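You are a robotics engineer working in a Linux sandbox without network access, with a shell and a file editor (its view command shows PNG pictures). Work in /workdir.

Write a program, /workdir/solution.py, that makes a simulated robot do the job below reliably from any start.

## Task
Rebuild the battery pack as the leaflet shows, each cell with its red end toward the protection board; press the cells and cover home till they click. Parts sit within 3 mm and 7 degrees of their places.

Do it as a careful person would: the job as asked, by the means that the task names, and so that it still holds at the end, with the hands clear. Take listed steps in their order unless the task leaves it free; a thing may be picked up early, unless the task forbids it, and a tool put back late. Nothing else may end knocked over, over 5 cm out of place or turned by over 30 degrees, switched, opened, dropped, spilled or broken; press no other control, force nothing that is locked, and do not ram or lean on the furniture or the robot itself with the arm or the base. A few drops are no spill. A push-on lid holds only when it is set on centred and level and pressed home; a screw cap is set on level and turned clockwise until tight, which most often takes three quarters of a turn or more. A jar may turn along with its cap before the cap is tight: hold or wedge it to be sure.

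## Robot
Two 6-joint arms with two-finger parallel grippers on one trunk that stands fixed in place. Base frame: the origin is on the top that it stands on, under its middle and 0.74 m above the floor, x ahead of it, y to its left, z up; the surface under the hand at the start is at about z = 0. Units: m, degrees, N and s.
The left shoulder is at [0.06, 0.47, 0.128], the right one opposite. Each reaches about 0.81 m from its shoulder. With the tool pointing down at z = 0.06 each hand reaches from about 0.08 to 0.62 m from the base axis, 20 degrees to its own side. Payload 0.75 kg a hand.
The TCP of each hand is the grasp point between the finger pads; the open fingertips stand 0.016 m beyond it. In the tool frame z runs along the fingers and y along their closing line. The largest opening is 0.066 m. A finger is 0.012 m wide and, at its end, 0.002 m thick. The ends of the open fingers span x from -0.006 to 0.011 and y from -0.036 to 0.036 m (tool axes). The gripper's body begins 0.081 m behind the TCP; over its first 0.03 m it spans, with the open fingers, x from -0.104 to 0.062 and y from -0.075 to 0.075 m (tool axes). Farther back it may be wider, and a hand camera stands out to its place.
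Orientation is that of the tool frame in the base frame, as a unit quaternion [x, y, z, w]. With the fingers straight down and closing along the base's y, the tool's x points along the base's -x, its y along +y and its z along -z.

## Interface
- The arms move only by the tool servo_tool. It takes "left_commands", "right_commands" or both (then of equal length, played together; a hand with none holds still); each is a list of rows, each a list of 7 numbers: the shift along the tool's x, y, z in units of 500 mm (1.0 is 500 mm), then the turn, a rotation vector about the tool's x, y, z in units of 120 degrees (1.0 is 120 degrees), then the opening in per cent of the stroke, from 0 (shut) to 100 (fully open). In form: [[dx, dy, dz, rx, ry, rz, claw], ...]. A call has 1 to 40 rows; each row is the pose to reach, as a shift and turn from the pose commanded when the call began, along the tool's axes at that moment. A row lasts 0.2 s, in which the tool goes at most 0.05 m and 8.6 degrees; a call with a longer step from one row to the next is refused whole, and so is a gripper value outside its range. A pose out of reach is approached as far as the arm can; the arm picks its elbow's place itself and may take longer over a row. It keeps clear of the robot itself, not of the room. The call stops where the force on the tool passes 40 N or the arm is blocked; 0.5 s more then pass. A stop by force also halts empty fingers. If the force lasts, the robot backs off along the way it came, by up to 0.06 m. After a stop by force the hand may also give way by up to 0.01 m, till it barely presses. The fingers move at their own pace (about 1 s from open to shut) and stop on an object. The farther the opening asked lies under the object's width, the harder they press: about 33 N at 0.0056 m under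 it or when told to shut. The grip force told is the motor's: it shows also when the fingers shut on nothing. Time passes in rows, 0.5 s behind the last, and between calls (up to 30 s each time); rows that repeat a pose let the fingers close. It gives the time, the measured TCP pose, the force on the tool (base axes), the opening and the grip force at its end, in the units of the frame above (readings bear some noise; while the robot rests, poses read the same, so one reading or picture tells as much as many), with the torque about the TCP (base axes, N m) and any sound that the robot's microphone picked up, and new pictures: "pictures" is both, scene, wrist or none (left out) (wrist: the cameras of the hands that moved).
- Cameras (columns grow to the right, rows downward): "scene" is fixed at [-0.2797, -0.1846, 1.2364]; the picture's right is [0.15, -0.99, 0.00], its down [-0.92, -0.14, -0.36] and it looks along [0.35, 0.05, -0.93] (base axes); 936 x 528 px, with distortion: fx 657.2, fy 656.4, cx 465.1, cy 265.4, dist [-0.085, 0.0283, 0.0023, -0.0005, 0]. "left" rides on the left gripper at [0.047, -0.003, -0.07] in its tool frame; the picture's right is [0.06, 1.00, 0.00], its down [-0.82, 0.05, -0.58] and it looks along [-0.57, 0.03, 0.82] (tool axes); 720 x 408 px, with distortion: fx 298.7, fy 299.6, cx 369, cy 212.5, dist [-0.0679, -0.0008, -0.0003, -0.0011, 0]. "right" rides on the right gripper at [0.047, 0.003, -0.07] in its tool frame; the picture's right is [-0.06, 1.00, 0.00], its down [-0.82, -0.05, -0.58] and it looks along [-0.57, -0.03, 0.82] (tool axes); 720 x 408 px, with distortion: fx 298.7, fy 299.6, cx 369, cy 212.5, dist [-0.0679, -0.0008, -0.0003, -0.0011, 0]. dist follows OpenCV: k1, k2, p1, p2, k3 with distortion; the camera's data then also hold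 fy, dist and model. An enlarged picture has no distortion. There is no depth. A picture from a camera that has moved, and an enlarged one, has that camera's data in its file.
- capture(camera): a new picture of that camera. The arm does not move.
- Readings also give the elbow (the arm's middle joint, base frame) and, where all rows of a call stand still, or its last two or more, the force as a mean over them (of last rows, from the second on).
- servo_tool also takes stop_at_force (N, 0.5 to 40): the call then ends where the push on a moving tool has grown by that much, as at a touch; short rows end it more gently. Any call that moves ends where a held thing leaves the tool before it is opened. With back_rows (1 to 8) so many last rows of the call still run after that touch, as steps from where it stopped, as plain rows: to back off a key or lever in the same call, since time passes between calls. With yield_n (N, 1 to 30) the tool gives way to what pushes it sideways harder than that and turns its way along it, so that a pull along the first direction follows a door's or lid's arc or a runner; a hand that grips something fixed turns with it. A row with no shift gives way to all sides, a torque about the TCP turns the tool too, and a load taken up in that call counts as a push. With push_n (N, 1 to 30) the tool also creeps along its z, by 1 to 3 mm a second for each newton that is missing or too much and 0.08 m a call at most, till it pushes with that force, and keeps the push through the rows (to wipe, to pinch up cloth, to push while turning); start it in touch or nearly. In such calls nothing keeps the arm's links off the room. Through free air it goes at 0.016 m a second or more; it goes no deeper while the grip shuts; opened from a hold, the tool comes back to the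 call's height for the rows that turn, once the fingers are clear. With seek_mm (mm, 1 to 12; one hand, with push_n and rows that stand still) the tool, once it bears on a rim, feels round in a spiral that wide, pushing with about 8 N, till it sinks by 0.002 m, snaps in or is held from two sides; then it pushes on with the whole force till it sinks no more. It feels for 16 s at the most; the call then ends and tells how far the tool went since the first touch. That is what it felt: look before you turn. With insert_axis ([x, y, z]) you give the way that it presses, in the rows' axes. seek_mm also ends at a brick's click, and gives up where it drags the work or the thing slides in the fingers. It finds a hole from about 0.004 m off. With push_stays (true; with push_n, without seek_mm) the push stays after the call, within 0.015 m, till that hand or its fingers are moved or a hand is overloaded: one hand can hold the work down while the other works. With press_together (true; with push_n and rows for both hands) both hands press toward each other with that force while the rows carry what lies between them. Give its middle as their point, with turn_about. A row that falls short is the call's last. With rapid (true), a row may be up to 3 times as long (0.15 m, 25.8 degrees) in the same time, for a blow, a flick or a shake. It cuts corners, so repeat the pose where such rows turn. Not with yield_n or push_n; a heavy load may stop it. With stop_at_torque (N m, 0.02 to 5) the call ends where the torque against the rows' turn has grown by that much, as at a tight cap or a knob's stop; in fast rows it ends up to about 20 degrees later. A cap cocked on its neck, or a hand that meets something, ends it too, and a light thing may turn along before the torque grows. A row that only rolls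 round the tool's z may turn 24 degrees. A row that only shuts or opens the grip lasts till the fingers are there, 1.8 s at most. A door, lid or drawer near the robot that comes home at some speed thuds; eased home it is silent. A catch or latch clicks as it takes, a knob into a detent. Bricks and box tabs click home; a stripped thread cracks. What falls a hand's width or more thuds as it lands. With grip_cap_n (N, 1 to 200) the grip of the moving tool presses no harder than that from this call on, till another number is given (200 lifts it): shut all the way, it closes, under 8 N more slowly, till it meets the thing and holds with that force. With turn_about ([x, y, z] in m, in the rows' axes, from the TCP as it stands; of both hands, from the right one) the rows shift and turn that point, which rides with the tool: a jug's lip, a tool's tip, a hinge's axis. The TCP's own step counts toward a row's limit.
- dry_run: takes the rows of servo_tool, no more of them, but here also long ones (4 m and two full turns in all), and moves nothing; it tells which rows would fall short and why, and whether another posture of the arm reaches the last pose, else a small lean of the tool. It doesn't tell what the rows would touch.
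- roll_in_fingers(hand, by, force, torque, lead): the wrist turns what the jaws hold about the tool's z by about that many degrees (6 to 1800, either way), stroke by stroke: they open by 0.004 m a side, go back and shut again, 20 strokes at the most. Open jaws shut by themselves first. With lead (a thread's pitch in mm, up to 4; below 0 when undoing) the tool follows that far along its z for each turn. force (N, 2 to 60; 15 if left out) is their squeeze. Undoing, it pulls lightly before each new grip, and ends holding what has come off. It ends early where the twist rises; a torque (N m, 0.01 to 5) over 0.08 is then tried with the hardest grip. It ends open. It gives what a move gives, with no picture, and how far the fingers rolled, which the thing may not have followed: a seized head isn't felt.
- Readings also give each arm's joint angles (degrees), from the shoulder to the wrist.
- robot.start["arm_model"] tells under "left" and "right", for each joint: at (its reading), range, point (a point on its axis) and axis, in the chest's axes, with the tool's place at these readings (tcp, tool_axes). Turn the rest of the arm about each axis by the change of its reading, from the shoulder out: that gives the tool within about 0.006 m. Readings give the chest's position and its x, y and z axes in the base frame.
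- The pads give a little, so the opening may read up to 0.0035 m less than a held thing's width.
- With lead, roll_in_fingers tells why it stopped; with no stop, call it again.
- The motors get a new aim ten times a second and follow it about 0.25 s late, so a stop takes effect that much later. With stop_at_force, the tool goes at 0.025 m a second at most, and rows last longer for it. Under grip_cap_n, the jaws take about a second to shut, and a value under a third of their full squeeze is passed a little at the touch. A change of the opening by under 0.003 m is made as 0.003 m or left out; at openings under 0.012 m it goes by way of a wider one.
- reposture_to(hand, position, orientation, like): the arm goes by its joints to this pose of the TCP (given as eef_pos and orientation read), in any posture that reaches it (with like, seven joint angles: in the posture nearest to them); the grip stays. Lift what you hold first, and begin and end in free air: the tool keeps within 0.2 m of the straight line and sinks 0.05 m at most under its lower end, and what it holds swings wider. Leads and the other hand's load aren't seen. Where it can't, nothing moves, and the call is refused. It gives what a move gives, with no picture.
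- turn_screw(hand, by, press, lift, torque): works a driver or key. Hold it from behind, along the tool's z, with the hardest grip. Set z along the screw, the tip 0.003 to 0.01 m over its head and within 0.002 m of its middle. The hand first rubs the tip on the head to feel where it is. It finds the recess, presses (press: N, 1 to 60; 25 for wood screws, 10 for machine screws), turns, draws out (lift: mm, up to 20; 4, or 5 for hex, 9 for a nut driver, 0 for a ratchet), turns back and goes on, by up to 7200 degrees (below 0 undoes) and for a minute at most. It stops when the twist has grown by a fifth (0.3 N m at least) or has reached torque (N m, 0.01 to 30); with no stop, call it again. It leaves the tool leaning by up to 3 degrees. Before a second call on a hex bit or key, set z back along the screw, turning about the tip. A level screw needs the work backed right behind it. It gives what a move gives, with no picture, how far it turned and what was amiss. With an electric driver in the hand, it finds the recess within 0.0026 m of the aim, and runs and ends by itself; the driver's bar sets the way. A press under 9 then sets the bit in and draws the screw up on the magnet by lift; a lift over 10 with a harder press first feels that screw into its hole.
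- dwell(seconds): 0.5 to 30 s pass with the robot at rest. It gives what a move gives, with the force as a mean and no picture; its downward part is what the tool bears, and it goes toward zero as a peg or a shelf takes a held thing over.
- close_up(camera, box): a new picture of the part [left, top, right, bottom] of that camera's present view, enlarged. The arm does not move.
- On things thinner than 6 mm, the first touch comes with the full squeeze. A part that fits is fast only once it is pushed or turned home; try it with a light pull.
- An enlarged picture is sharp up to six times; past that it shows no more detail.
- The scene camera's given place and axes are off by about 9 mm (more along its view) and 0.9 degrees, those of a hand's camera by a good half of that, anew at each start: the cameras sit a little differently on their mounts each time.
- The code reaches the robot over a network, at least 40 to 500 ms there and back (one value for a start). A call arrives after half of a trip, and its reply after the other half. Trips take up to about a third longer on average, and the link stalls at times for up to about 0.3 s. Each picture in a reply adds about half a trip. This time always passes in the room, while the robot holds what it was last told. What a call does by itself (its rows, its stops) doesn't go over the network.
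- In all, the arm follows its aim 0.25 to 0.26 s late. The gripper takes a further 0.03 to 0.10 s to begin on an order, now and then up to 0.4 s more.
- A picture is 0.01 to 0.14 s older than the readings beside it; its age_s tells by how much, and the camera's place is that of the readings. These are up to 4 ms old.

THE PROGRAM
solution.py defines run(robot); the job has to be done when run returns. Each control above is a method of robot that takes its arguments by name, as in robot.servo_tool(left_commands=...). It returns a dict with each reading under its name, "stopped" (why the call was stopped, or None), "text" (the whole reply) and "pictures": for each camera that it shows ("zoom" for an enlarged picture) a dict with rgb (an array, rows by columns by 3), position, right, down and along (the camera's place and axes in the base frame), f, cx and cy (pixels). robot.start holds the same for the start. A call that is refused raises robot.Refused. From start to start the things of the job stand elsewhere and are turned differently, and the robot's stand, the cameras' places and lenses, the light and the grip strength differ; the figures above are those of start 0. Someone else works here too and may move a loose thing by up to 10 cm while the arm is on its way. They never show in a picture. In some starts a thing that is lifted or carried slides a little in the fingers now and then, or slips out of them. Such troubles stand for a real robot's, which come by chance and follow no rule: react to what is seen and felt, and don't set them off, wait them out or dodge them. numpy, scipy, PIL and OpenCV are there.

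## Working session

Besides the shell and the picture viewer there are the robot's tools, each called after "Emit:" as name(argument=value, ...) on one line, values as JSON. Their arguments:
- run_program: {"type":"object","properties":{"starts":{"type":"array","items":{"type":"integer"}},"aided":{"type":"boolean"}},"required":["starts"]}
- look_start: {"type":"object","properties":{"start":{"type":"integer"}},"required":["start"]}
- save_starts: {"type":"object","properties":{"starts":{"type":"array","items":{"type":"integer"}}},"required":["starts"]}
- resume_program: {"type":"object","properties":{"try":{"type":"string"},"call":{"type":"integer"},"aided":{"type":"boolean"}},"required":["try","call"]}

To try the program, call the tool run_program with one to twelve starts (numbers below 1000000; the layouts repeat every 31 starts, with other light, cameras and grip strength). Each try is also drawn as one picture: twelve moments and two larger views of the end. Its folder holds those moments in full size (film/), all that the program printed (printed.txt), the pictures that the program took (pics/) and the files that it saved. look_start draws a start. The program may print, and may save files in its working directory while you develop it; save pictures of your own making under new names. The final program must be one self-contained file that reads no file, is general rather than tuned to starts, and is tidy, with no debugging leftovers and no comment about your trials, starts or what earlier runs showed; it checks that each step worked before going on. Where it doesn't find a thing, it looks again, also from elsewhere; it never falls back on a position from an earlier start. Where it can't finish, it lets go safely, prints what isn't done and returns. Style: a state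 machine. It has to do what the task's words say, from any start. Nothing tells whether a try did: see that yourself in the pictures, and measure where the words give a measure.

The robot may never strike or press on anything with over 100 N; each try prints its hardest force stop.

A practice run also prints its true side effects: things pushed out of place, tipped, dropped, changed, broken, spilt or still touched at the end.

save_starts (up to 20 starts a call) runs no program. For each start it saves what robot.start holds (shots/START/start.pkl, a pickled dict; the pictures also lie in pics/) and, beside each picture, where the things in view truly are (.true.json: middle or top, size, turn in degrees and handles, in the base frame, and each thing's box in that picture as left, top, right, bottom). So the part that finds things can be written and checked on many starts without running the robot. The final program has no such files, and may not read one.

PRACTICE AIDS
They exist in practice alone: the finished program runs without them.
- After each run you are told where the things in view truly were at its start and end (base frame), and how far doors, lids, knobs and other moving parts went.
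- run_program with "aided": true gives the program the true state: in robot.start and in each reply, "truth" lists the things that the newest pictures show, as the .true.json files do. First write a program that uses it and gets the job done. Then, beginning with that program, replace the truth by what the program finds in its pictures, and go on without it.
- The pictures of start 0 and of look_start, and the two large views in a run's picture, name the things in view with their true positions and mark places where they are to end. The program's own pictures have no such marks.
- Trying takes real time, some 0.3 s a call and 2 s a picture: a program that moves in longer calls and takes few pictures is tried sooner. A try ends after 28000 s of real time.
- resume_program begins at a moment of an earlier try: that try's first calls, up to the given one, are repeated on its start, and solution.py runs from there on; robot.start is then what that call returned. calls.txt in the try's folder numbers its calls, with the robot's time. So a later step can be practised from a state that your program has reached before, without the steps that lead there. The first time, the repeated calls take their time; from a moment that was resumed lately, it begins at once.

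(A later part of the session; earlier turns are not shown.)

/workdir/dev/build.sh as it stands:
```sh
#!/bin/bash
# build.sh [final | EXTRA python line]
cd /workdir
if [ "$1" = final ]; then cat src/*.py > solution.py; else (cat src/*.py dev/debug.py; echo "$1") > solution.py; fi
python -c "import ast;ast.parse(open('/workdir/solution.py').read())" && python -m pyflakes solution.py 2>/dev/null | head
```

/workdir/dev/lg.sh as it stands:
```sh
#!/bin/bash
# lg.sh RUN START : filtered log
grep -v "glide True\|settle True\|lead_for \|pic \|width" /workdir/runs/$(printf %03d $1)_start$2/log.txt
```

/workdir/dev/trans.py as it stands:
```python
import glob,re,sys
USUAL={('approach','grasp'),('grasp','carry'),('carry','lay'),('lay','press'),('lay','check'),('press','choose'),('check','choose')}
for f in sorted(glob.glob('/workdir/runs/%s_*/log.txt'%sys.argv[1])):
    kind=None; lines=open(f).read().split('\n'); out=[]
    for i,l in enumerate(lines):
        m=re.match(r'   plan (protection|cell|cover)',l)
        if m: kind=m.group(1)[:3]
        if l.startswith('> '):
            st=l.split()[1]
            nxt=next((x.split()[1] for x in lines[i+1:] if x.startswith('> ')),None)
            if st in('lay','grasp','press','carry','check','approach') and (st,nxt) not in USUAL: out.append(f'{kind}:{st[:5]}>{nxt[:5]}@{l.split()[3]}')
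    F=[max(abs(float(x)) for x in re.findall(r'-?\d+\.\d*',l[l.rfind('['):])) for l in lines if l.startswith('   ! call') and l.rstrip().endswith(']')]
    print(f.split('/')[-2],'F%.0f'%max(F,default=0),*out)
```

View /workdir/dev/a.png

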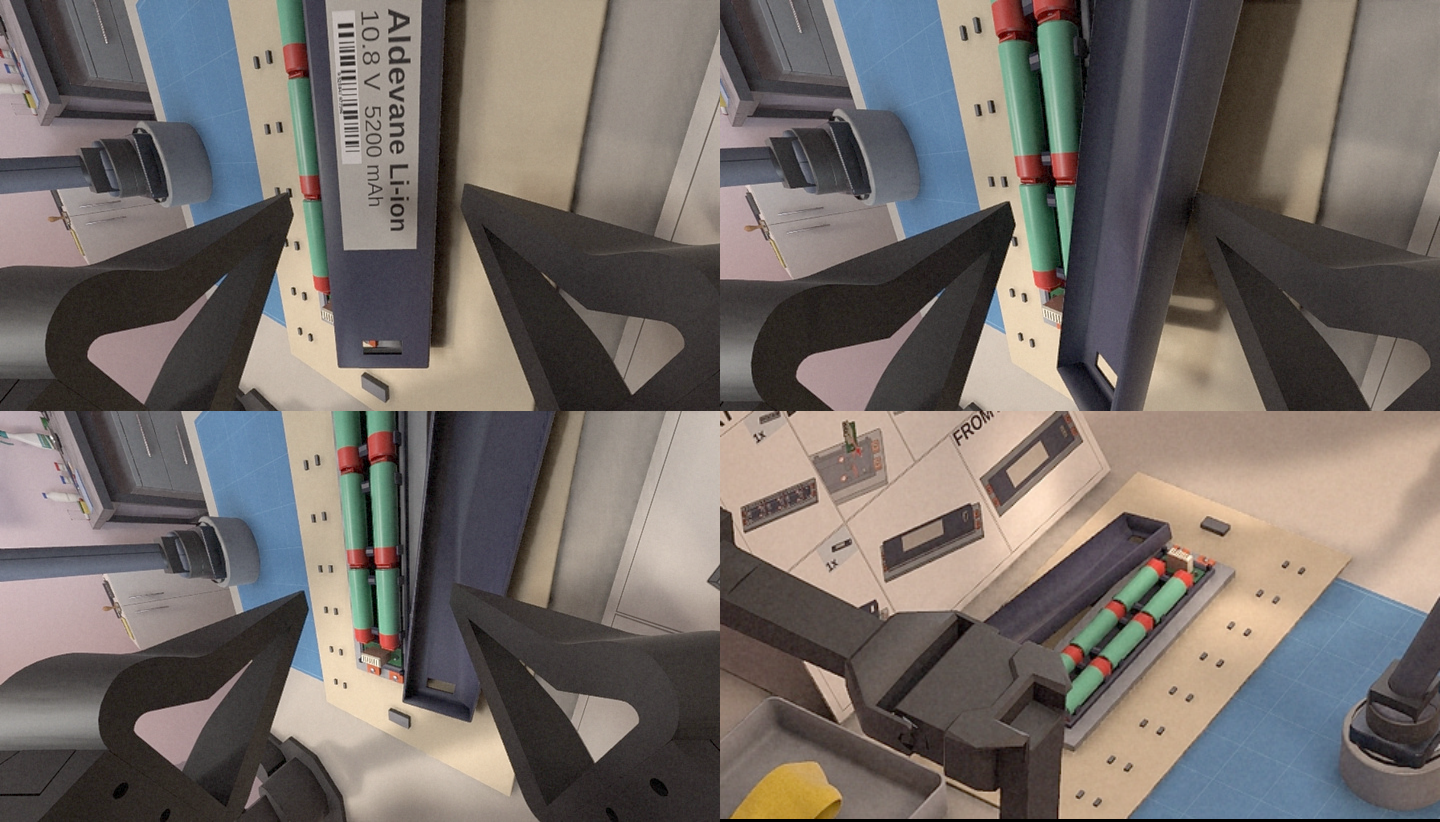

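```bash
cd /workdir/dev && ./build.sh; awk 'length>120 {print FILENAME": "FNR}' ../src/*.py; python -c "
print([640119+l for l in (29,4,25,30,27,11,0,28,15,6,13,12)], 640119%31)"
```

```text
[640148, 640123, 640144, 640149, 640146, 640130, 640119, 640147, 640134, 640125, 640132, 640131] 0
```

Emit:
run_program(starts=[640148,640123,640144,640149,640146,640130,640119,640147,640134,640125,640132,640131])

```text
start 640148: the program ran to its end; ended at 655 s after 346 calls; force stops 0; side effects: none; picture: runs/051_start640148/film.png
truly, at the start (base frame, m): green protection board middle [0.049, -0.082, 0.013], turned -81.0 degrees; green cell middle [0.101, 0.25, 0.015], turned -90.0 degrees; green cell middle [0.101, 0.15, 0.015], turned 90.0 degrees; green cell middle [-0.004, 0.095, 0.009], turned 117.0 degrees; green cell middle [0.101, -0.05, 0.015], turned 90.0 degrees; green cell middle [0.183, 0.28, 0.015], turned 90.0 degrees; green cell middle [0.292, 0.289, 0.014], turned -91.0 degrees; battery cover middle [0.271, 0.08, 0.014], turned -90.0 degrees; yellow cloth middle [0.296, 0.496, 0.023], its own corners [[0.317, 0.385, 0.005], [0.327, 0.499, 0.005], [0.217, 0.572, 0.005], [0.351, 0.464, 0.005]], 21% lying open; grey tray middle [0.288, 0.475, 0.02], turned -90.0 degrees; battery shell middle [0.183, 0.1, 0.019], turned -90.0 degrees; battery leaflet middle [0.432, 0.063, 0.133], turned -88.0 degrees; beige kit board middle [0.183, 0.1, 0.006], turned -90.0 degrees
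truly, at the end (base frame, m): green protection board middle [0.183, -0.004, 0.028], turned -91.0 degrees; green cell middle [0.168, 0.113, 0.026], turned -90.0 degrees; green cell middle [0.198, 0.182, 0.026], turned -90.0 degrees; green cell middle [0.198, 0.113, 0.026], turned -90.0 degrees; battery cover middle [0.183, 0.1, 0.029], turned -90.0 degrees; yellow cloth middle [0.296, 0.496, 0.023], its own corners [[0.317, 0.385, 0.005], [0.327, 0.499, 0.005], [0.217, 0.572, 0.005], [0.351, 0.464, 0.005]], 21% lying open; grey tray middle [0.288, 0.475, 0.02], turned -90.0 degrees
The pack is assembled.
be su ca ca se ch re su se ch ch ch pr ch pr ch pr ch pr ch pr ch re ch pr ch in ch ta re su se ch ta pr ch fi  43 pics 346 calls

start 640123: the program ran to its end; ended at 615 s after 386 calls; force stops 0; side effects: none; picture: runs/051_start640123/film.png
truly, at the start (base frame, m): green protection board middle [0.197, -0.203, 0.013], turned 85.0 degrees; green cell middle [0.251, 0.15, 0.015], turned -90.0 degrees; green cell middle [0.184, -0.012, 0.012], turned 158.0 degrees; green cell middle [0.25, -0.014, 0.015], turned -86.0 degrees; green cell middle [0.251, -0.15, 0.015], turned 90.0 degrees; green cell middle [0.333, 0.18, 0.015], turned 90.0 degrees; green cell middle [0.391, 0.231, 0.009], turned 0.0 degrees; battery cover middle [0.421, -0.02, 0.014], turned -90.0 degrees; battery shell middle [0.333, 0.0, 0.019], turned -90.0 degrees; beige kit board middle [0.333, 0.0, 0.006], turned -90.0 degrees; battery leaflet middle [0.575, -0.014, 0.133], turned -92.0 degrees; grey tray middle [0.438, 0.375, 0.02], turned -90.0 degrees; yellow cloth middle [0.446, 0.396, 0.023], its own corners [[0.467, 0.285, 0.005], [0.477, 0.399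, 0.005], [0.367, 0.472, 0.005], [0.501, 0.364, 0.005]], 21% lying open
truly, at the end (base frame, m): green protection board middle [0.333, -0.104, 0.028], turned 90.0 degrees; green cell middle [0.348, 0.013, 0.026], turned -90.0 degrees; green cell middle [0.318, -0.056, 0.026], turned -90.0 degrees; green cell middle [0.348, -0.056, 0.026], turned -90.0 degrees; green cell middle [0.348, 0.082, 0.026], turned -91.0 degrees; green cell middle [0.318, 0.082, 0.026], turned -90.0 degrees; battery cover middle [0.333, 0.0, 0.029], turned -90.0 degrees; yellow cloth middle [0.447, 0.401, 0.023], its own corners [[0.466, 0.289, 0.005], [0.478, 0.403, 0.005], [0.368, 0.478, 0.005], [0.502, 0.368, 0.005]], 21% lying open; grey tray middle [0.438, 0.38, 0.02], turned -91.0 degrees
The pack is assembled.
be su ca ca se ch ch ch pr ch pr ch pr ch re su se ch ch ch pr ch pr ch pr ch in ch ta ba pr ch fi  38 pics 386 calls

start 640144: the program ran to its end; ended at 678 s after 343 calls; force stops 0; side effects: none; picture: runs/051_start640144/film.png
truly, at the start (base frame, m): green protection board middle [0.161, -0.269, 0.015], turned 109.0 degrees; green cell middle [0.065, 0.091, 0.009], turned 121.0 degrees; green cell middle [0.154, 0.0, 0.014], turned 141.0 degrees; green cell middle [0.151, -0.1, 0.015], turned -90.0 degrees; green cell middle [0.018, -0.139, 0.009], turned -124.0 degrees; green cell middle [0.233, 0.13, 0.015], turned 90.0 degrees; green cell middle [0.308, 0.13, 0.015], turned -90.0 degrees; battery cover middle [0.321, -0.07, 0.014], turned -90.0 degrees; battery shell middle [0.233, -0.05, 0.019], turned -90.0 degrees; beige kit board middle [0.233, -0.05, 0.006], turned -90.0 degrees; battery leaflet middle [0.48, -0.084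, 0.133], turned -89.0 degrees; grey tray middle [0.338, 0.325, 0.02], turned -90.0 degrees; yellow cloth middle [0.346, 0.347, 0.023], its own corners [[0.367, 0.235, 0.005], [0.377, 0.349, 0.005], [0.267, 0.422, 0.005], [0.401, 0.314, 0.005]], 21% lying open
truly, at the end (base frame, m): green protection board middle [0.234, -0.154, 0.028], turned 90.0 degrees; green cell middle [0.249, -0.106, 0.026], turned -90.0 degrees; green cell middle [0.248, -0.037, 0.026], turned -90.0 degrees; green cell middle [0.248, 0.032, 0.026], turned -90.0 degrees; battery cover middle [0.233, -0.05, 0.029], turned -90.0 degrees; yellow cloth middle [0.346, 0.347, 0.023], its own corners [[0.367, 0.235, 0.005], [0.377, 0.349, 0.005], [0.267, 0.422, 0.005], [0.401, 0.314, 0.005]], 21% lying open; grey tray middle [0.338, 0.325, 0.02], turned -90.0 degrees
The pack is assembled.
be su ca ca se ch ch ch re su se ch re su se ch pr ch pr ch pr ch pr ch pr ch pr ch in ch ta pr ch fi  38 pics 343 calls

start 640149: the program ran to its end; ended at 745 s after 405 calls; force stops 0; side effects: none; picture: runs/051_start640149/film.png
truly, at the start (base frame, m): green protection board middle [0.105, -0.282, 0.013], turned -176.0 degrees; green cell middle [0.048, 0.086, 0.009], turned 85.0 degrees; green cell middle [0.101, 0.0, 0.015], turned 90.0 degrees; green cell middle [0.071, -0.093, 0.014], turned 101.0 degrees; green cell middle [0.088, -0.201, 0.015], turned 61.0 degrees; green cell middle [0.183, 0.13, 0.015], turned 90.0 degrees; green cell middle [0.258, 0.13, 0.015], turned -90.0 degrees; battery cover middle [0.271, -0.07, 0.014], turned -90.0 degrees; yellow cloth middle [0.296, 0.347, 0.023], its own corners [[0.317, 0.235, 0.005], [0.327, 0.349, 0.005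], [0.217, 0.422, 0.005], [0.351, 0.314, 0.005]], 21% lying open; grey tray middle [0.288, 0.325, 0.02], turned -90.0 degrees
truly, at the end (base frame, m): green protection board middle [0.184, -0.153, 0.028], turned 90.0 degrees; battery cover middle [0.183, -0.05, 0.029], turned -90.0 degrees; yellow cloth middle [0.296, 0.347, 0.023], its own corners [[0.317, 0.235, 0.005], [0.327, 0.349, 0.005], [0.217, 0.422, 0.005], [0.351, 0.314, 0.005]], 21% lying open; grey tray middle [0.288, 0.325, 0.02], turned -90.0 degrees
The pack is assembled.
be su ca ca se ch ch ch pr ch pr ch pr ch pr ch pr ch pr ch in ch ta pr ch fi  52 pics 405 calls

start 640146: the program ran to its end; ended at 657 s after 355 calls; force stops 0; side effects: none; picture: runs/051_start640146/film.png
truly, at the start (base frame, m): green protection board middle [0.165, -0.312, 0.01], turned 80.0 degrees; green cell middle [0.101, 0.062, 0.013], turned 5.0 degrees; green cell middle [0.073, -0.039, 0.009], turned 115.0 degrees; green cell middle [0.043, -0.089, 0.009], turned 59.0 degrees; green cell middle [0.151, -0.224, 0.016], turned -75.0 degrees; green cell middle [0.233, 0.13, 0.015], turned 90.0 degrees; green cell middle [0.308, 0.13, 0.015], turned -90.0 degrees; battery cover middle [0.321, -0.07, 0.014], turned -90.0 degrees; battery shell middle [0.233, -0.05, 0.019], turned -90.0 degrees; beige kit board middle [0.233, -0.05, 0.006], turned -90.0 degrees; battery leaflet middle [0.478, -0.05, 0.133], turned -90.0 degrees; grey tray middle [0.338, 0.325, 0.02], turned -90.0 degrees; yellow cloth middle [0.346, 0.347, 0.023], its own corners [[0.367, 0.235, 0.005], [0.377, 0.349, 0.005], [0.267, 0.422, 0.005], [0.401, 0.314, 0.005]], 21% lying open
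truly, at the end (base frame, m): green protection board middle [0.234, -0.153, 0.028], turned 90.0 degrees; green cell middle [0.248, -0.037, 0.026], turned -90.0 degrees; green cell middle [0.248, 0.032, 0.026], turned -90.0 degrees; battery cover middle [0.233, -0.05, 0.029], turned -90.0 degrees; yellow cloth middle [0.346, 0.347, 0.023], its own corners [[0.367, 0.235, 0.005], [0.377, 0.349, 0.005], [0.267, 0.422, 0.005], [0.401, 0.314, 0.005]], 21% lying open; grey tray middle [0.338, 0.325, 0.02], turned -90.0 degrees
The pack is assembled.
be su ca ca se ch ch ch pr ch pr ch pr ch pr ch pr ch pr ch in ch ch ch ta pr ch fi  34 pics 355 calls

start 640130: the program ran to its end; ended at 526 s after 313 calls; force stops 0; side effects: none; picture: runs/051_start640130/film.png
truly, at the start (base frame, m): green protection board middle [0.211, -0.297, 0.01], turned 164.0 degrees; green cell middle [0.124, 0.076, 0.014], turned -134.0 degrees; green cell middle [0.105, 0.009, 0.013], turned 0.0 degrees; green cell middle [0.019, -0.181, 0.009], turned 121.0 degrees; green cell middle [0.135, -0.215, 0.014], turned 44.0 degrees; green cell middle [0.233, 0.13, 0.015], turned 90.0 degrees; green cell middle [0.308, 0.13, 0.015], turned -90.0 degrees; battery cover middle [0.321, -0.07, 0.014], turned -90.0 degrees; yellow cloth middle [0.346, 0.346, 0.023], its own corners [[0.367, 0.235, 0.005], [0.377, 0.349, 0.005], [0.267, 0.422, 0.005], [0.401, 0.314, 0.005]], 21% lying open; grey tray middle [0.338, 0.325, 0.02], turned -90.0 degrees; lid leaflet middle [0.539, 0.47, 0.723], turned -90.0 degrees; battery leaflet middle [0.473, -0.044, 0.133], turned -91.0 degrees
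truly, at the end (base frame, m): green protection board middle [0.233, -0.154, 0.028], turned 90.0 degrees; green cell middle [0.218, -0.037, 0.026], turned -90.0 degrees; battery cover middle [0.233, -0.05, 0.029], turned -90.0 degrees; yellow cloth middle [0.346, 0.346, 0.023], its own corners [[0.367, 0.235, 0.005], [0.377, 0.349, 0.005], [0.267, 0.422, 0.005], [0.401, 0.314, 0.005]], 21% lying open; grey tray middle [0.338, 0.325, 0.02], turned -90.0 degrees
The pack is assembled.
be su ca ca se ch ch ch pr ch pr ch pr ch pr ch pr ch pr ch in ch ta pr ch fi  33 pics 313 calls

start 640119: the program ran to its end; ended at 597 s after 334 calls; force stops 0; side effects: none; picture: runs/051_start640119/film.png
truly, at the start (base frame, m): green protection board middle [0.252, -0.32, 0.01], turned -17.0 degrees; green cell middle [0.073, 0.076, 0.009], turned 100.0 degrees; green cell middle [0.151, 0.0, 0.015], turned 90.0 degrees; green cell middle [0.118, -0.096, 0.014], turned -117.0 degrees; green cell middle [0.026, -0.185, 0.009], turned 71.0 degrees; green cell middle [0.233, 0.13, 0.015], turned 90.0 degrees; green cell middle [0.308, 0.13, 0.015], turned -90.0 degrees; battery cover middle [0.321, -0.07, 0.014], turned -90.0 degrees; yellow cloth middle [0.346, 0.346, 0.023], its own corners [[0.367, 0.235, 0.005], [0.377, 0.349, 0.005], [0.267, 0.422, 0.005], [0.401, 0.314, 0.005]], 21% lying open; grey tray middle [0.338, 0.325, 0.02], turned -90.0 degrees; battery leaflet middle [0.482, -0.051, 0.133], turned -93.0 degrees; battery shell middle [0.233, -0.05, 0.019], turned -90.0 degrees; beige kit board middle [0.233, -0.05, 0.006], turned -90.0 degrees
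truly, at the end (base frame, m): green protection board middle [0.233, -0.154, 0.028], turned -90.0 degrees; green cell middle [0.248, -0.037, 0.026], turned -90.0 degrees; battery cover middle [0.233, -0.05, 0.029], turned -90.0 degrees; yellow cloth middle [0.346, 0.346, 0.023], its own corners [[0.367, 0.235, 0.005], [0.377, 0.349, 0.005], [0.267, 0.422, 0.005], [0.401, 0.314, 0.005]], 21% lying open; grey tray middle [0.338, 0.325, 0.02], turned -90.0 degrees
The pack is assembled.
be su ca ca se ch lo ch ch ch pr ch pr ch pr ch pr ch pr ch pr ch in ch ta ba pr ch fi  36 pics 334 calls

start 640147: the program ran to its end; ended at 629 s after 373 calls; force stops 0; side effects: none; picture: runs/051_start640147/film.png
truly, at the start (base frame, m): green protection board middle [0.3, -0.258, 0.01], turned -150.0 degrees; green cell middle [0.201, 0.15, 0.015], turned -90.0 degrees; green cell middle [0.076, 0.03, 0.009], turned -76.0 degrees; green cell middle [0.172, -0.15, 0.014], turned 157.0 degrees; green cell middle [0.283, 0.18, 0.015], turned 90.0 degrees; green cell middle [0.396, 0.182, 0.014], turned 76.0 degrees; battery cover middle [0.371, -0.02, 0.014], turned -90.0 degrees; battery shell middle [0.283, 0.0, 0.019], turned -90.0 degrees; beige kit board middle [0.283, 0.0, 0.006], turned -90.0 degrees; battery leaflet middle [0.531, -0.062, 0.133], turned -89.0 degrees; grey tray middle [0.388, 0.375, 0.02], turned -90.0 degrees; yellow cloth middle [0.396, 0.397, 0.023], its own corners [[0.417, 0.285, 0.005], [0.427, 0.399, 0.005], [0.317, 0.472, 0.005], [0.451, 0.364, 0.005]], 21% lying open
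truly, at the end (base frame, m): green protection board middle [0.284, -0.103, 0.028], turned -89.0 degrees; green cell middle [0.298, 0.082, 0.026], turned -91.0 degrees; green cell middle [0.298, 0.013, 0.026], turned -90.0 degrees; green cell middle [0.268, 0.013, 0.026], turned -90.0 degrees; battery cover middle [0.283, 0.0, 0.029], turned -90.0 degrees; yellow cloth middle [0.396, 0.397, 0.023], its own corners [[0.417, 0.285, 0.005], [0.427, 0.399, 0.005], [0.317, 0.472, 0.005], [0.451, 0.364, 0.005]], 21% lying open; grey tray middle [0.388, 0.375, 0.02], turned -90.0 degrees
The pack is assembled.
be su ca ca se ch ch ch pr ch pr ch pr ch pr ch pr ch re su se ch pr ch in ch ta pr ch fi  37 pics 373 calls

start 640134: the program ran to its end; ended at 537 s after 334 calls; force stops 0; side effects: none; picture: runs/051_start640134/film.png
truly, at the start (base frame, m): green protection board middle [0.102, -0.186, 0.01], turned -78.0 degrees; green cell middle [0.097, 0.216, 0.016], turned 52.0 degrees; green cell middle [0.049, 0.14, 0.009], turned -94.0 degrees; green cell middle [0.068, 0.068, 0.015], turned 12.0 degrees; green cell middle [0.102, -0.114, 0.015], turned 81.0 degrees; green cell middle [0.216, 0.241, 0.014], turned 86.0 degrees; green cell middle [0.283, 0.264, 0.014], turned 175.0 degrees; battery cover middle [0.271, 0.03, 0.014], turned -90.0 degrees; battery leaflet middle [0.428, 0.05, 0.133], turned -90.0 degrees; battery shell middle [0.183, 0.05, 0.019], turned -90.0 degrees; beige kit board middle [0.183, 0.05, 0.006], turned -90.0 degrees; grey tray middle [0.288, 0.425, 0.02], turned -90.0 degrees; yellow cloth middle [0.296, 0.446, 0.023], its own corners [[0.317, 0.335, 0.005], [0.327, 0.449, 0.005], [0.217, 0.522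, 0.005], [0.351, 0.414, 0.005]], 21% lying open
truly, at the end (base frame, m): green protection board middle [0.183, -0.054, 0.028], turned -90.0 degrees; green cell middle [0.198, 0.063, 0.026], turned -90.0 degrees; green cell middle [0.198, -0.006, 0.026], turned -90.0 degrees; battery cover middle [0.183, 0.05, 0.029], turned -90.0 degrees; yellow cloth middle [0.296, 0.446, 0.023], its own corners [[0.317, 0.335, 0.005], [0.327, 0.449, 0.005], [0.217, 0.522, 0.005], [0.351, 0.414, 0.005]], 21% lying open; grey tray middle [0.288, 0.425, 0.02], turned -90.0 degrees
The pack is assembled.
be su ca ca se ch ch ch pr ch ba pr ch pr ch pr ch pr ch re su se ch pr ch in ch ta pr ch fi  36 pics 334 calls

start 640125: the program ran to its end; ended at 543 s after 340 calls; force stops 0; side effects: none; picture: runs/051_start640125/film.png
truly, at the start (base frame, m): green protection board middle [0.176, -0.279, 0.014], turned 34.0 degrees; green cell middle [0.075, 0.089, 0.014], turned -91.0 degrees; green cell middle [0.101, 0.0, 0.015], turned 90.0 degrees; green cell middle [0.084, -0.109, 0.014], turned -155.0 degrees; green cell middle [0.101, -0.2, 0.015], turned 90.0 degrees; green cell middle [0.199, 0.13, 0.014], turned -176.0 degrees; green cell middle [0.314, 0.15, 0.009], turned -82.0 degrees; battery cover middle [0.271, -0.07, 0.014], turned -90.0 degrees; yellow cloth middle [0.296, 0.347, 0.023], its own corners [[0.317, 0.235, 0.005], [0.327, 0.349, 0.005], [0.217, 0.422, 0.005], [0.351, 0.314, 0.005]], 21% lying open; grey tray middle [0.288, 0.325, 0.02], turned -90.0 degrees
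truly, at the end (base frame, m): green protection board middle [0.184, -0.154, 0.028], turned 90.0 degrees; green cell middle [0.198, 0.032, 0.026], turned -90.0 degrees; battery cover middle [0.183, -0.05, 0.029], turned -90.0 degrees; yellow cloth middle [0.296, 0.347, 0.023], its own corners [[0.317, 0.235, 0.005], [0.327, 0.349, 0.005], [0.217, 0.422, 0.005], [0.351, 0.314, 0.005]], 21% lying open; grey tray middle [0.288, 0.325, 0.02], turned -90.0 degrees
The pack is assembled.
be su ca ca se ch ch ch pr ch pr ch pr ch pr ch pr ch pr ch in ch ta pr ch fi  33 pics 340 calls

start 640132: the program ran to its end; ended at 610 s after 360 calls; force stops 0; side effects: none; picture: runs/051_start640132/film.png
truly, at the start (base frame, m): green protection board middle [0.2, -0.231, 0.013], turned 146.0 degrees; green cell middle [0.202, 0.131, 0.015], turned 82.0 degrees; green cell middle [0.201, 0.05, 0.015], turned 90.0 degrees; green cell middle [0.116, 0.033, 0.009], turned -101.0 degrees; green cell middle [0.148, -0.168, 0.013], turned -176.0 degrees; green cell middle [0.279, 0.232, 0.009], turned 174.0 degrees; green cell middle [0.358, 0.18, 0.015], turned -90.0 degrees; battery cover middle [0.371, -0.02, 0.014], turned -90.0 degrees; battery shell middle [0.283, 0.0, 0.019], turned -90.0 degrees; beige kit board middle [0.283, 0.0, 0.006], turned -90.0 degrees; battery leaflet middle [0.529, -0.049, 0.133], turned -93.0 degrees; grey tray middle [0.388, 0.375, 0.02], turned -90.0 degrees; yellow cloth middle [0.396, 0.396, 0.023], its own corners [[0.417, 0.285, 0.005], [0.427, 0.399, 0.005], [0.317, 0.472, 0.005], [0.451, 0.364, 0.005]], 21% lying open
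truly, at the end (base frame, m): green protection board middle [0.283, -0.103, 0.028], turned 90.0 degrees; green cell middle [0.268, 0.013, 0.026], turned -90.0 degrees; green cell middle [0.298, 0.082, 0.026], turned -91.0 degrees; green cell middle [0.298, 0.013, 0.026], turned -90.0 degrees; battery cover middle [0.283, 0.0, 0.029], turned -90.0 degrees; yellow cloth middle [0.396, 0.397, 0.023], its own corners [[0.417, 0.285, 0.005], [0.427, 0.399, 0.005], [0.317, 0.472, 0.005], [0.451, 0.364, 0.005]], 21% lying open; grey tray middle [0.388, 0.375, 0.02], turned -90.0 degrees
The pack is assembled.
be su ca ca se ch ba ch ch pr ch pr ch pr ch pr ch pr ch pr ch in ch ta ba pr ch fi  35 pics 360 calls

start 640131: the program ran to its end; ended at 571 s after 344 calls; force stops 0; side effects: none; picture: runs/051_start640131/film.png
truly, at the start (base frame, m): green protection board middle [0.28, -0.251, 0.01], turned 119.0 degrees; green cell middle [0.17, 0.144, 0.014], turned -85.0 degrees; green cell middle [0.201, 0.05, 0.015], turned 90.0 degrees; green cell middle [0.086, -0.006, 0.009], turned -102.0 degrees; green cell middle [0.201, -0.15, 0.015], turned 90.0 degrees; green cell middle [0.283, 0.18, 0.015], turned 90.0 degrees; green cell middle [0.361, 0.171, 0.014], turned 15.0 degrees; battery cover middle [0.371, -0.02, 0.014], turned -90.0 degrees; battery shell middle [0.283, 0.0, 0.019], turned -90.0 degrees; beige kit board middle [0.283, 0.0, 0.006], turned -90.0 degrees; battery leaflet middle [0.526, 0.002, 0.133], turned -91.0 degrees; grey tray middle [0.388, 0.375, 0.02], turned -90.0 degrees; yellow cloth middle [0.396, 0.397, 0.023], its own corners [[0.417, 0.285, 0.005], [0.427, 0.399, 0.005], [0.317, 0.472, 0.005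], [0.451, 0.364, 0.005]], 21% lying open
truly, at the end (base frame, m): green protection board middle [0.284, -0.104, 0.028], turned 90.0 degrees; green cell middle [0.268, 0.082, 0.026], turned -90.0 degrees; green cell middle [0.268, -0.056, 0.026], turned -90.0 degrees; green cell middle [0.298, -0.056, 0.026], turned -90.0 degrees; green cell middle [0.298, 0.082, 0.026], turned -90.0 degrees; green cell middle [0.298, 0.013, 0.026], turned -90.0 degrees; battery cover middle [0.283, 0.0, 0.029], turned -90.0 degrees; yellow cloth middle [0.396, 0.397, 0.023], its own corners [[0.417, 0.285, 0.005], [0.427, 0.399, 0.005], [0.317, 0.472, 0.005], [0.451, 0.364, 0.005]], 21% lying open; grey tray middle [0.388, 0.375, 0.02], turned -90.0 degrees
The pack is assembled.
be su ca ca se ch ch ch pr ch pr ch pr ch pr ch pr ch pr ch in ch ch ch ta pr ch fi  35 pics 344 calls
```

```bash
cd /workdir/dev && ./lg.sh 51 640148 | sed -n '/> take_aim/,$p' | cut -c1-200 | head -40; echo ------; ./lg.sh 51 640149 | head -30 | cut -c1-200; echo -----; ./lg.sh 51 640132 | sed -n '/> choose/,$p' | head -32 | cut -c1-200; python trans.py 051
```

```text
> take_aim call 298
   fit_shell [ 0.5 -0.2  0.2 -0.1  0.1  0. ] 0.91/1011(e0.73/214)
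> approach call 301
   refine_part (20.8 87.7 5.0|y0.1 p0.0 r-0.0) 0.95/744(e1.00/64)
   plan left 0.09 (20.8 87.7 11.0|t0)
> grasp call 304
      grip True 0 56.60 (19.8 88.0 10.3|t0)
   ! call 309 left stopped in row 6 (left hand): the held thing left the tool; the commanded pose is now the measured one ['stopped in row 6 (left hand): the held thing left the tool; the commanded po
      glide False (20.1 88.0 45.6|t0) [  0.2  -0.1 -21.7] [ 0.6 -1.5  0.7]
> carry call 309
> recover call 309
      grip True 65.00 64.60 (20.4 88.1 45.5|t0)
> survey call 311
   find_shell (-0.0 0.2 0.3|y-0.1 p0.1 r-0.1) 0.78/872(e0.74/292) 0.43/888(e0.16/296) 0.40/859(e0.05/284)
   loose co(18.7 89.2 4.7|y-0.4 p0.3 r-0.0)
> search call 314
   loose co(18.7 89.2 4.7|y-0.4 p0.3 r-0.0)
> choose call 314
   plan cover left 0.00 (18.7 89.2 4.7|y-0.4 p0.3 r-0.0) (18.7 89.2 10.7|t0) try 3 twist 0
> take_aim call 314
   fit_shell [ 0.4 -0.1  0.2 -0.1  0.2  0. ] 0.90/1004(e0.77/210)
> approach call 318
   refine_part (19.4 88.5 5.0|y-0.2 p0.0 r-0.2) 0.95/736(e1.00/61)
   plan left 0.07 (19.4 88.5 11.0|t0)
> grasp call 321
      grip True 0 56.60 (19.2 88.8 10.5|t0)
> carry call 326
   refine_held (2.4 0.0 22.2|y-180.0 p-0.2 r0.2) 1.00/793(e1.00/59)
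> lay call 329
      grip True 65.00 65.40 (1.3 0.2 26.8|t0)
> press call 335
   ! call 341 left None ['heard: snap'] [-0.1 -1.4 16.2]
> choose call 344
   plan cover left 0.07 (19.4 88.5 5.0|y-0.2 p0.0 r-0.2) (19.4 88.5 11.0|t0) try 3 twist 0
> finish call 344
cpu {'begin': 0, 'survey': 8, 'calibrate': 10, 'search': 1, 'choose': 39, 'approach': 14, 'grasp': 0, 'carry': 1, 'recover': 1, 'lay': 0, 'check': 0, 'press': 0, 'reconsider': 0, 'inspect': 0, 'take_a
------
> begin call 0
   find_shell (209.2 -29.3 -0.9|y-89.7 p-0.2 r0.0) 0.85/868(e0.87/314) 0.45/870(e0.05/313) 0.35/867(e0.03/318)
> survey call 3
   find_fixture (-13.9 150.2 0.1|y-0.2 p-0.0 r0.0) 0.81/392(e0.99/153)
   find_fixture (-378.5 107.9 -0.1|y-0.2 p0.0 r-0.0) 0.51/247(e0.36/105)
   find_shell (0.1 0.1 0.1|y0.0 p-0.1 r-0.0) 0.86/927(e0.88/322) 0.45/929(e0.06/322) 0.41/933(e0.05/326)
   loose ce(-49.7 -81.9 14.1|y-180.0 p0.0 r0.0) ce(151.5 -94.4 14.1|y150.2 p-0.0 r0.0) ce(43.2 -112.2 14.1|y-169.4 p-0.0 r0.0) ce(-180.5 76.2 14.1|y-0.1 p-0.0 r-0.0) ce(-180.4 0.6 14.1|y179.9 p-0.0 r0
> calibrate call 5
   fit_fingertips [  8.3 -11.9  94.9] 0.42/253(e0.47/224) 0.41/230(e0.46/203) 0.70/197(e0.79/173) 0.42/190(e0.46/166) 0.80/170(e0.84/148) 0.80/171(e0.84/149)
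   fit_shell [ 22.3 -27.3 -11.9   1.2  -0.3   0.4] 0.91/515(e0.68/116)
   fit_fingertips [  5.4 -14.9 106.3] 0.42/253(e0.47/224) 0.42/231(e0.47/204) 0.49/193(e0.55/170) 0.84/170(e0.89/148) 0.84/170(e0.89/148) 0.83/171(e0.88/149)
   fit_shell [ 0.8 -0.3 -0.2  0.1  0.1  0.1] 0.94/598(e0.79/132)
   fit_fingertips [  5.4 -14.9 106.4] 0.51/232(e0.57/207) 0.41/230(e0.46/203) 0.48/193(e0.54/170) 0.85/170(e0.90/148) 0.85/170(e0.90/148) 0.84/171(e0.89/149)
   fit_shell [-0.8 -0.8  0.5  0.1  0.6 -0. ] 0.96/667(e0.88/130)
   fit_fingertips [  5.4 -14.9 106.3] 0.41/246(e0.45/219) 0.41/230(e0.46/203) 0.49/197(e0.55/173) 0.81/170(e0.86/148) 0.81/171(e0.86/149) 0.81/171(e0.86/149)
   fit_shell [-1.  -0.4  0.9  0.2  0.1 -0.1] 0.95/452(e0.83/120)
   fit_fingertips [  5.5 -14.9 106.2] 0.51/227(e0.57/202) 0.50/211(e0.56/187) 0.51/197(e0.57/174) 0.89/170(e0.95/148) 0.89/169(e0.95/147) 0.89/171(e0.95/149)
   fit_shell [-1.4 -0.5 -0.  -0.4  0.4 -0. ] 0.88/490(e0.66/145)
   x [23.8 15.8  0.  -0.  -0.   1.1 -1.2  0.1 -0.1  1.8  0.6 -0.3 -5.   1.1 -9.5  0.1 -0.   0.1  0.   0.   0.   0.   0.   0.   0.   0.   0.   0.   0.   0. ] res 1.59
> calibrate call 22
   fit_fingertips [ -5.5 -16.1  86.2] 0.65/243(e0.73/214) 0.65/243(e0.73/214) 0.56/207(e0.62/181) 0.77/189(e0.77/164) 0.77/188(e0.77/163) 0.77/188(e0.77/163)
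   fit_shell [ 3.4 10.3  1.4  2.   2.4 -0.2] 0.94/539(e0.67/89)
   fit_fingertips [ -5.5 -16.1  86.2] 0.64/243(e0.72/214) 0.64/243(e0.72/214) 0.56/208(e0.63/182) 0.82/189(e0.79/164) 0.81/189(e0.79/164) 0.81/189(e0.79/164)
   fit_shell [ 0.2 -0.4  0.3  0.1 -0.3  0.2] 0.90/545(e0.63/109)
   fit_fingertips [ -5.4 -16.2  86.3] 0.64/243(e0.72/214) 0.64/242(e0.71/213) 0.56/208(e0.63/182) 0.89/188(e0.87/163) 0.89/188(e0.87/163) 0.89/188(e0.87/163)
   fit_shell [ 1.   0.9  1.1  0.1 -0.4  0.3] 0.94/655(e0.73/119)
   fit_fingertips [ -5.4 -16.2  86.3] 0.75/244(e0.85/215) 0.75/242(e0.85/213) 0.71/199(e0.74/173) 1.00/188(e1.00/163) 1.00/188(e1.00/163) 1.00/188(e1.00/163)
   fit_shell [ 0.8 -0.9  0.3  1.2  1.  -0.2] 0.97/375(e0.88/88)
   fit_fingertips [ -5.4 -16.2  86.2] 0.75/244(e0.85/215) 0.75/242(e0.85/213) 0.71/200(e0.74/174) 1.00/188(e1.00/163) 1.00/188(e1.00/163) 1.00/188(e1.00/163)
   fit_shell [ 1.4  0.   0.2 -0.3 -0.3  0. ] 0.96/560(e0.90/163)
-----
> choose call 41
   plan protection board right 0.02 (231.4 -81.6 -0.0|y142.2 p0.0 r0.0) (231.4 -81.6 9.0|t0) try 1 twist 0
> approach call 41
   refine_part (228.2 -83.6 3.4|y144.9 p7.0 r5.7) 1.00/361(e1.00/118)
   plan right 1.02 (229.6 -83.5 12.3|t6)
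> grasp call 46
      settle False [-0.9 -0.4  2. ] 0.50
      grip True 0 8.00 (228.9 -84.0 14.3|t6)
> carry call 54
   refine_held (3.3 0.0 26.7|y-179.4 p-3.5 r0.1) 0.99/154(e0.97/79)
   fit_shell [-0.3  0.2 -0.1  0.1  0.2  0.1] 0.92/627(e0.85/273)
> lay call 57
      settle False [ 1.3 -0.2  0.2] 0.53
      settle False [ 0.  -0.6  0.9] 0.54
> back_off call 68
> carry call 69
   refine_held (3.6 0.0 25.9|y-179.7 p-4.8 r0.2) 0.93/155(e0.86/79)
   fit_shell [-0.2  0.4 -0.3  0.1  0.2  0.1] 0.93/626(e0.85/266)
> lay call 72
      settle False [ 0.4  0.7 -1.2] 0.33
      grip True 16.00 15.60 (103.5 1.3 25.9|t5)
> check call 81
   fit_shell [ 0.4 -0.4 -0.8 -0.1  0.   0. ] 0.92/760(e0.86/332)
   find_seated True protection board (103.7 0.4 17.9|y-89.9 p0.1 r0.1) 0.88/507(e0.95/166)
> choose call 84
   plan cell 2 of the far row left 0.69 (-180.5 75.8 14.1|y-0.2 p-0.0 r-0.0) (-180.5 75.8 7.1|t0) try 1 twist 0
> approach call 84
   refine_part (-180.4 74.1 14.8|y0.0 p-0.4 r0.0) 0.86/238(e0.66/74)
   plan left 0.83 (-180.5 74.1 7.8|t0)
> grasp call 88
      grip True 0 16.70 (-180.4 73.9 8.3|t0)
> carry call 93
051_start640119 F23 pro:appro>look_@41 cov:lay>back_@301
051_start640123 F24 cel:carry>recov@193 cov:lay>back_@334
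051_start640125 F26
051_start640130 F27
051_start640131 F24
051_start640132 F22 pro:lay>back_@57 cov:lay>back_@325
051_start640134 F27 cel:lay>back_@113 cel:carry>recov@251
051_start640144 F24 cel:carry>recov@80 cel:carry>recov@93
051_start640146 F28
051_start640147 F25 cel:carry>recov@279
051_start640148 F27 pro:carry>recov@57 cov:carry>recov@309
051_start640149 F27
```

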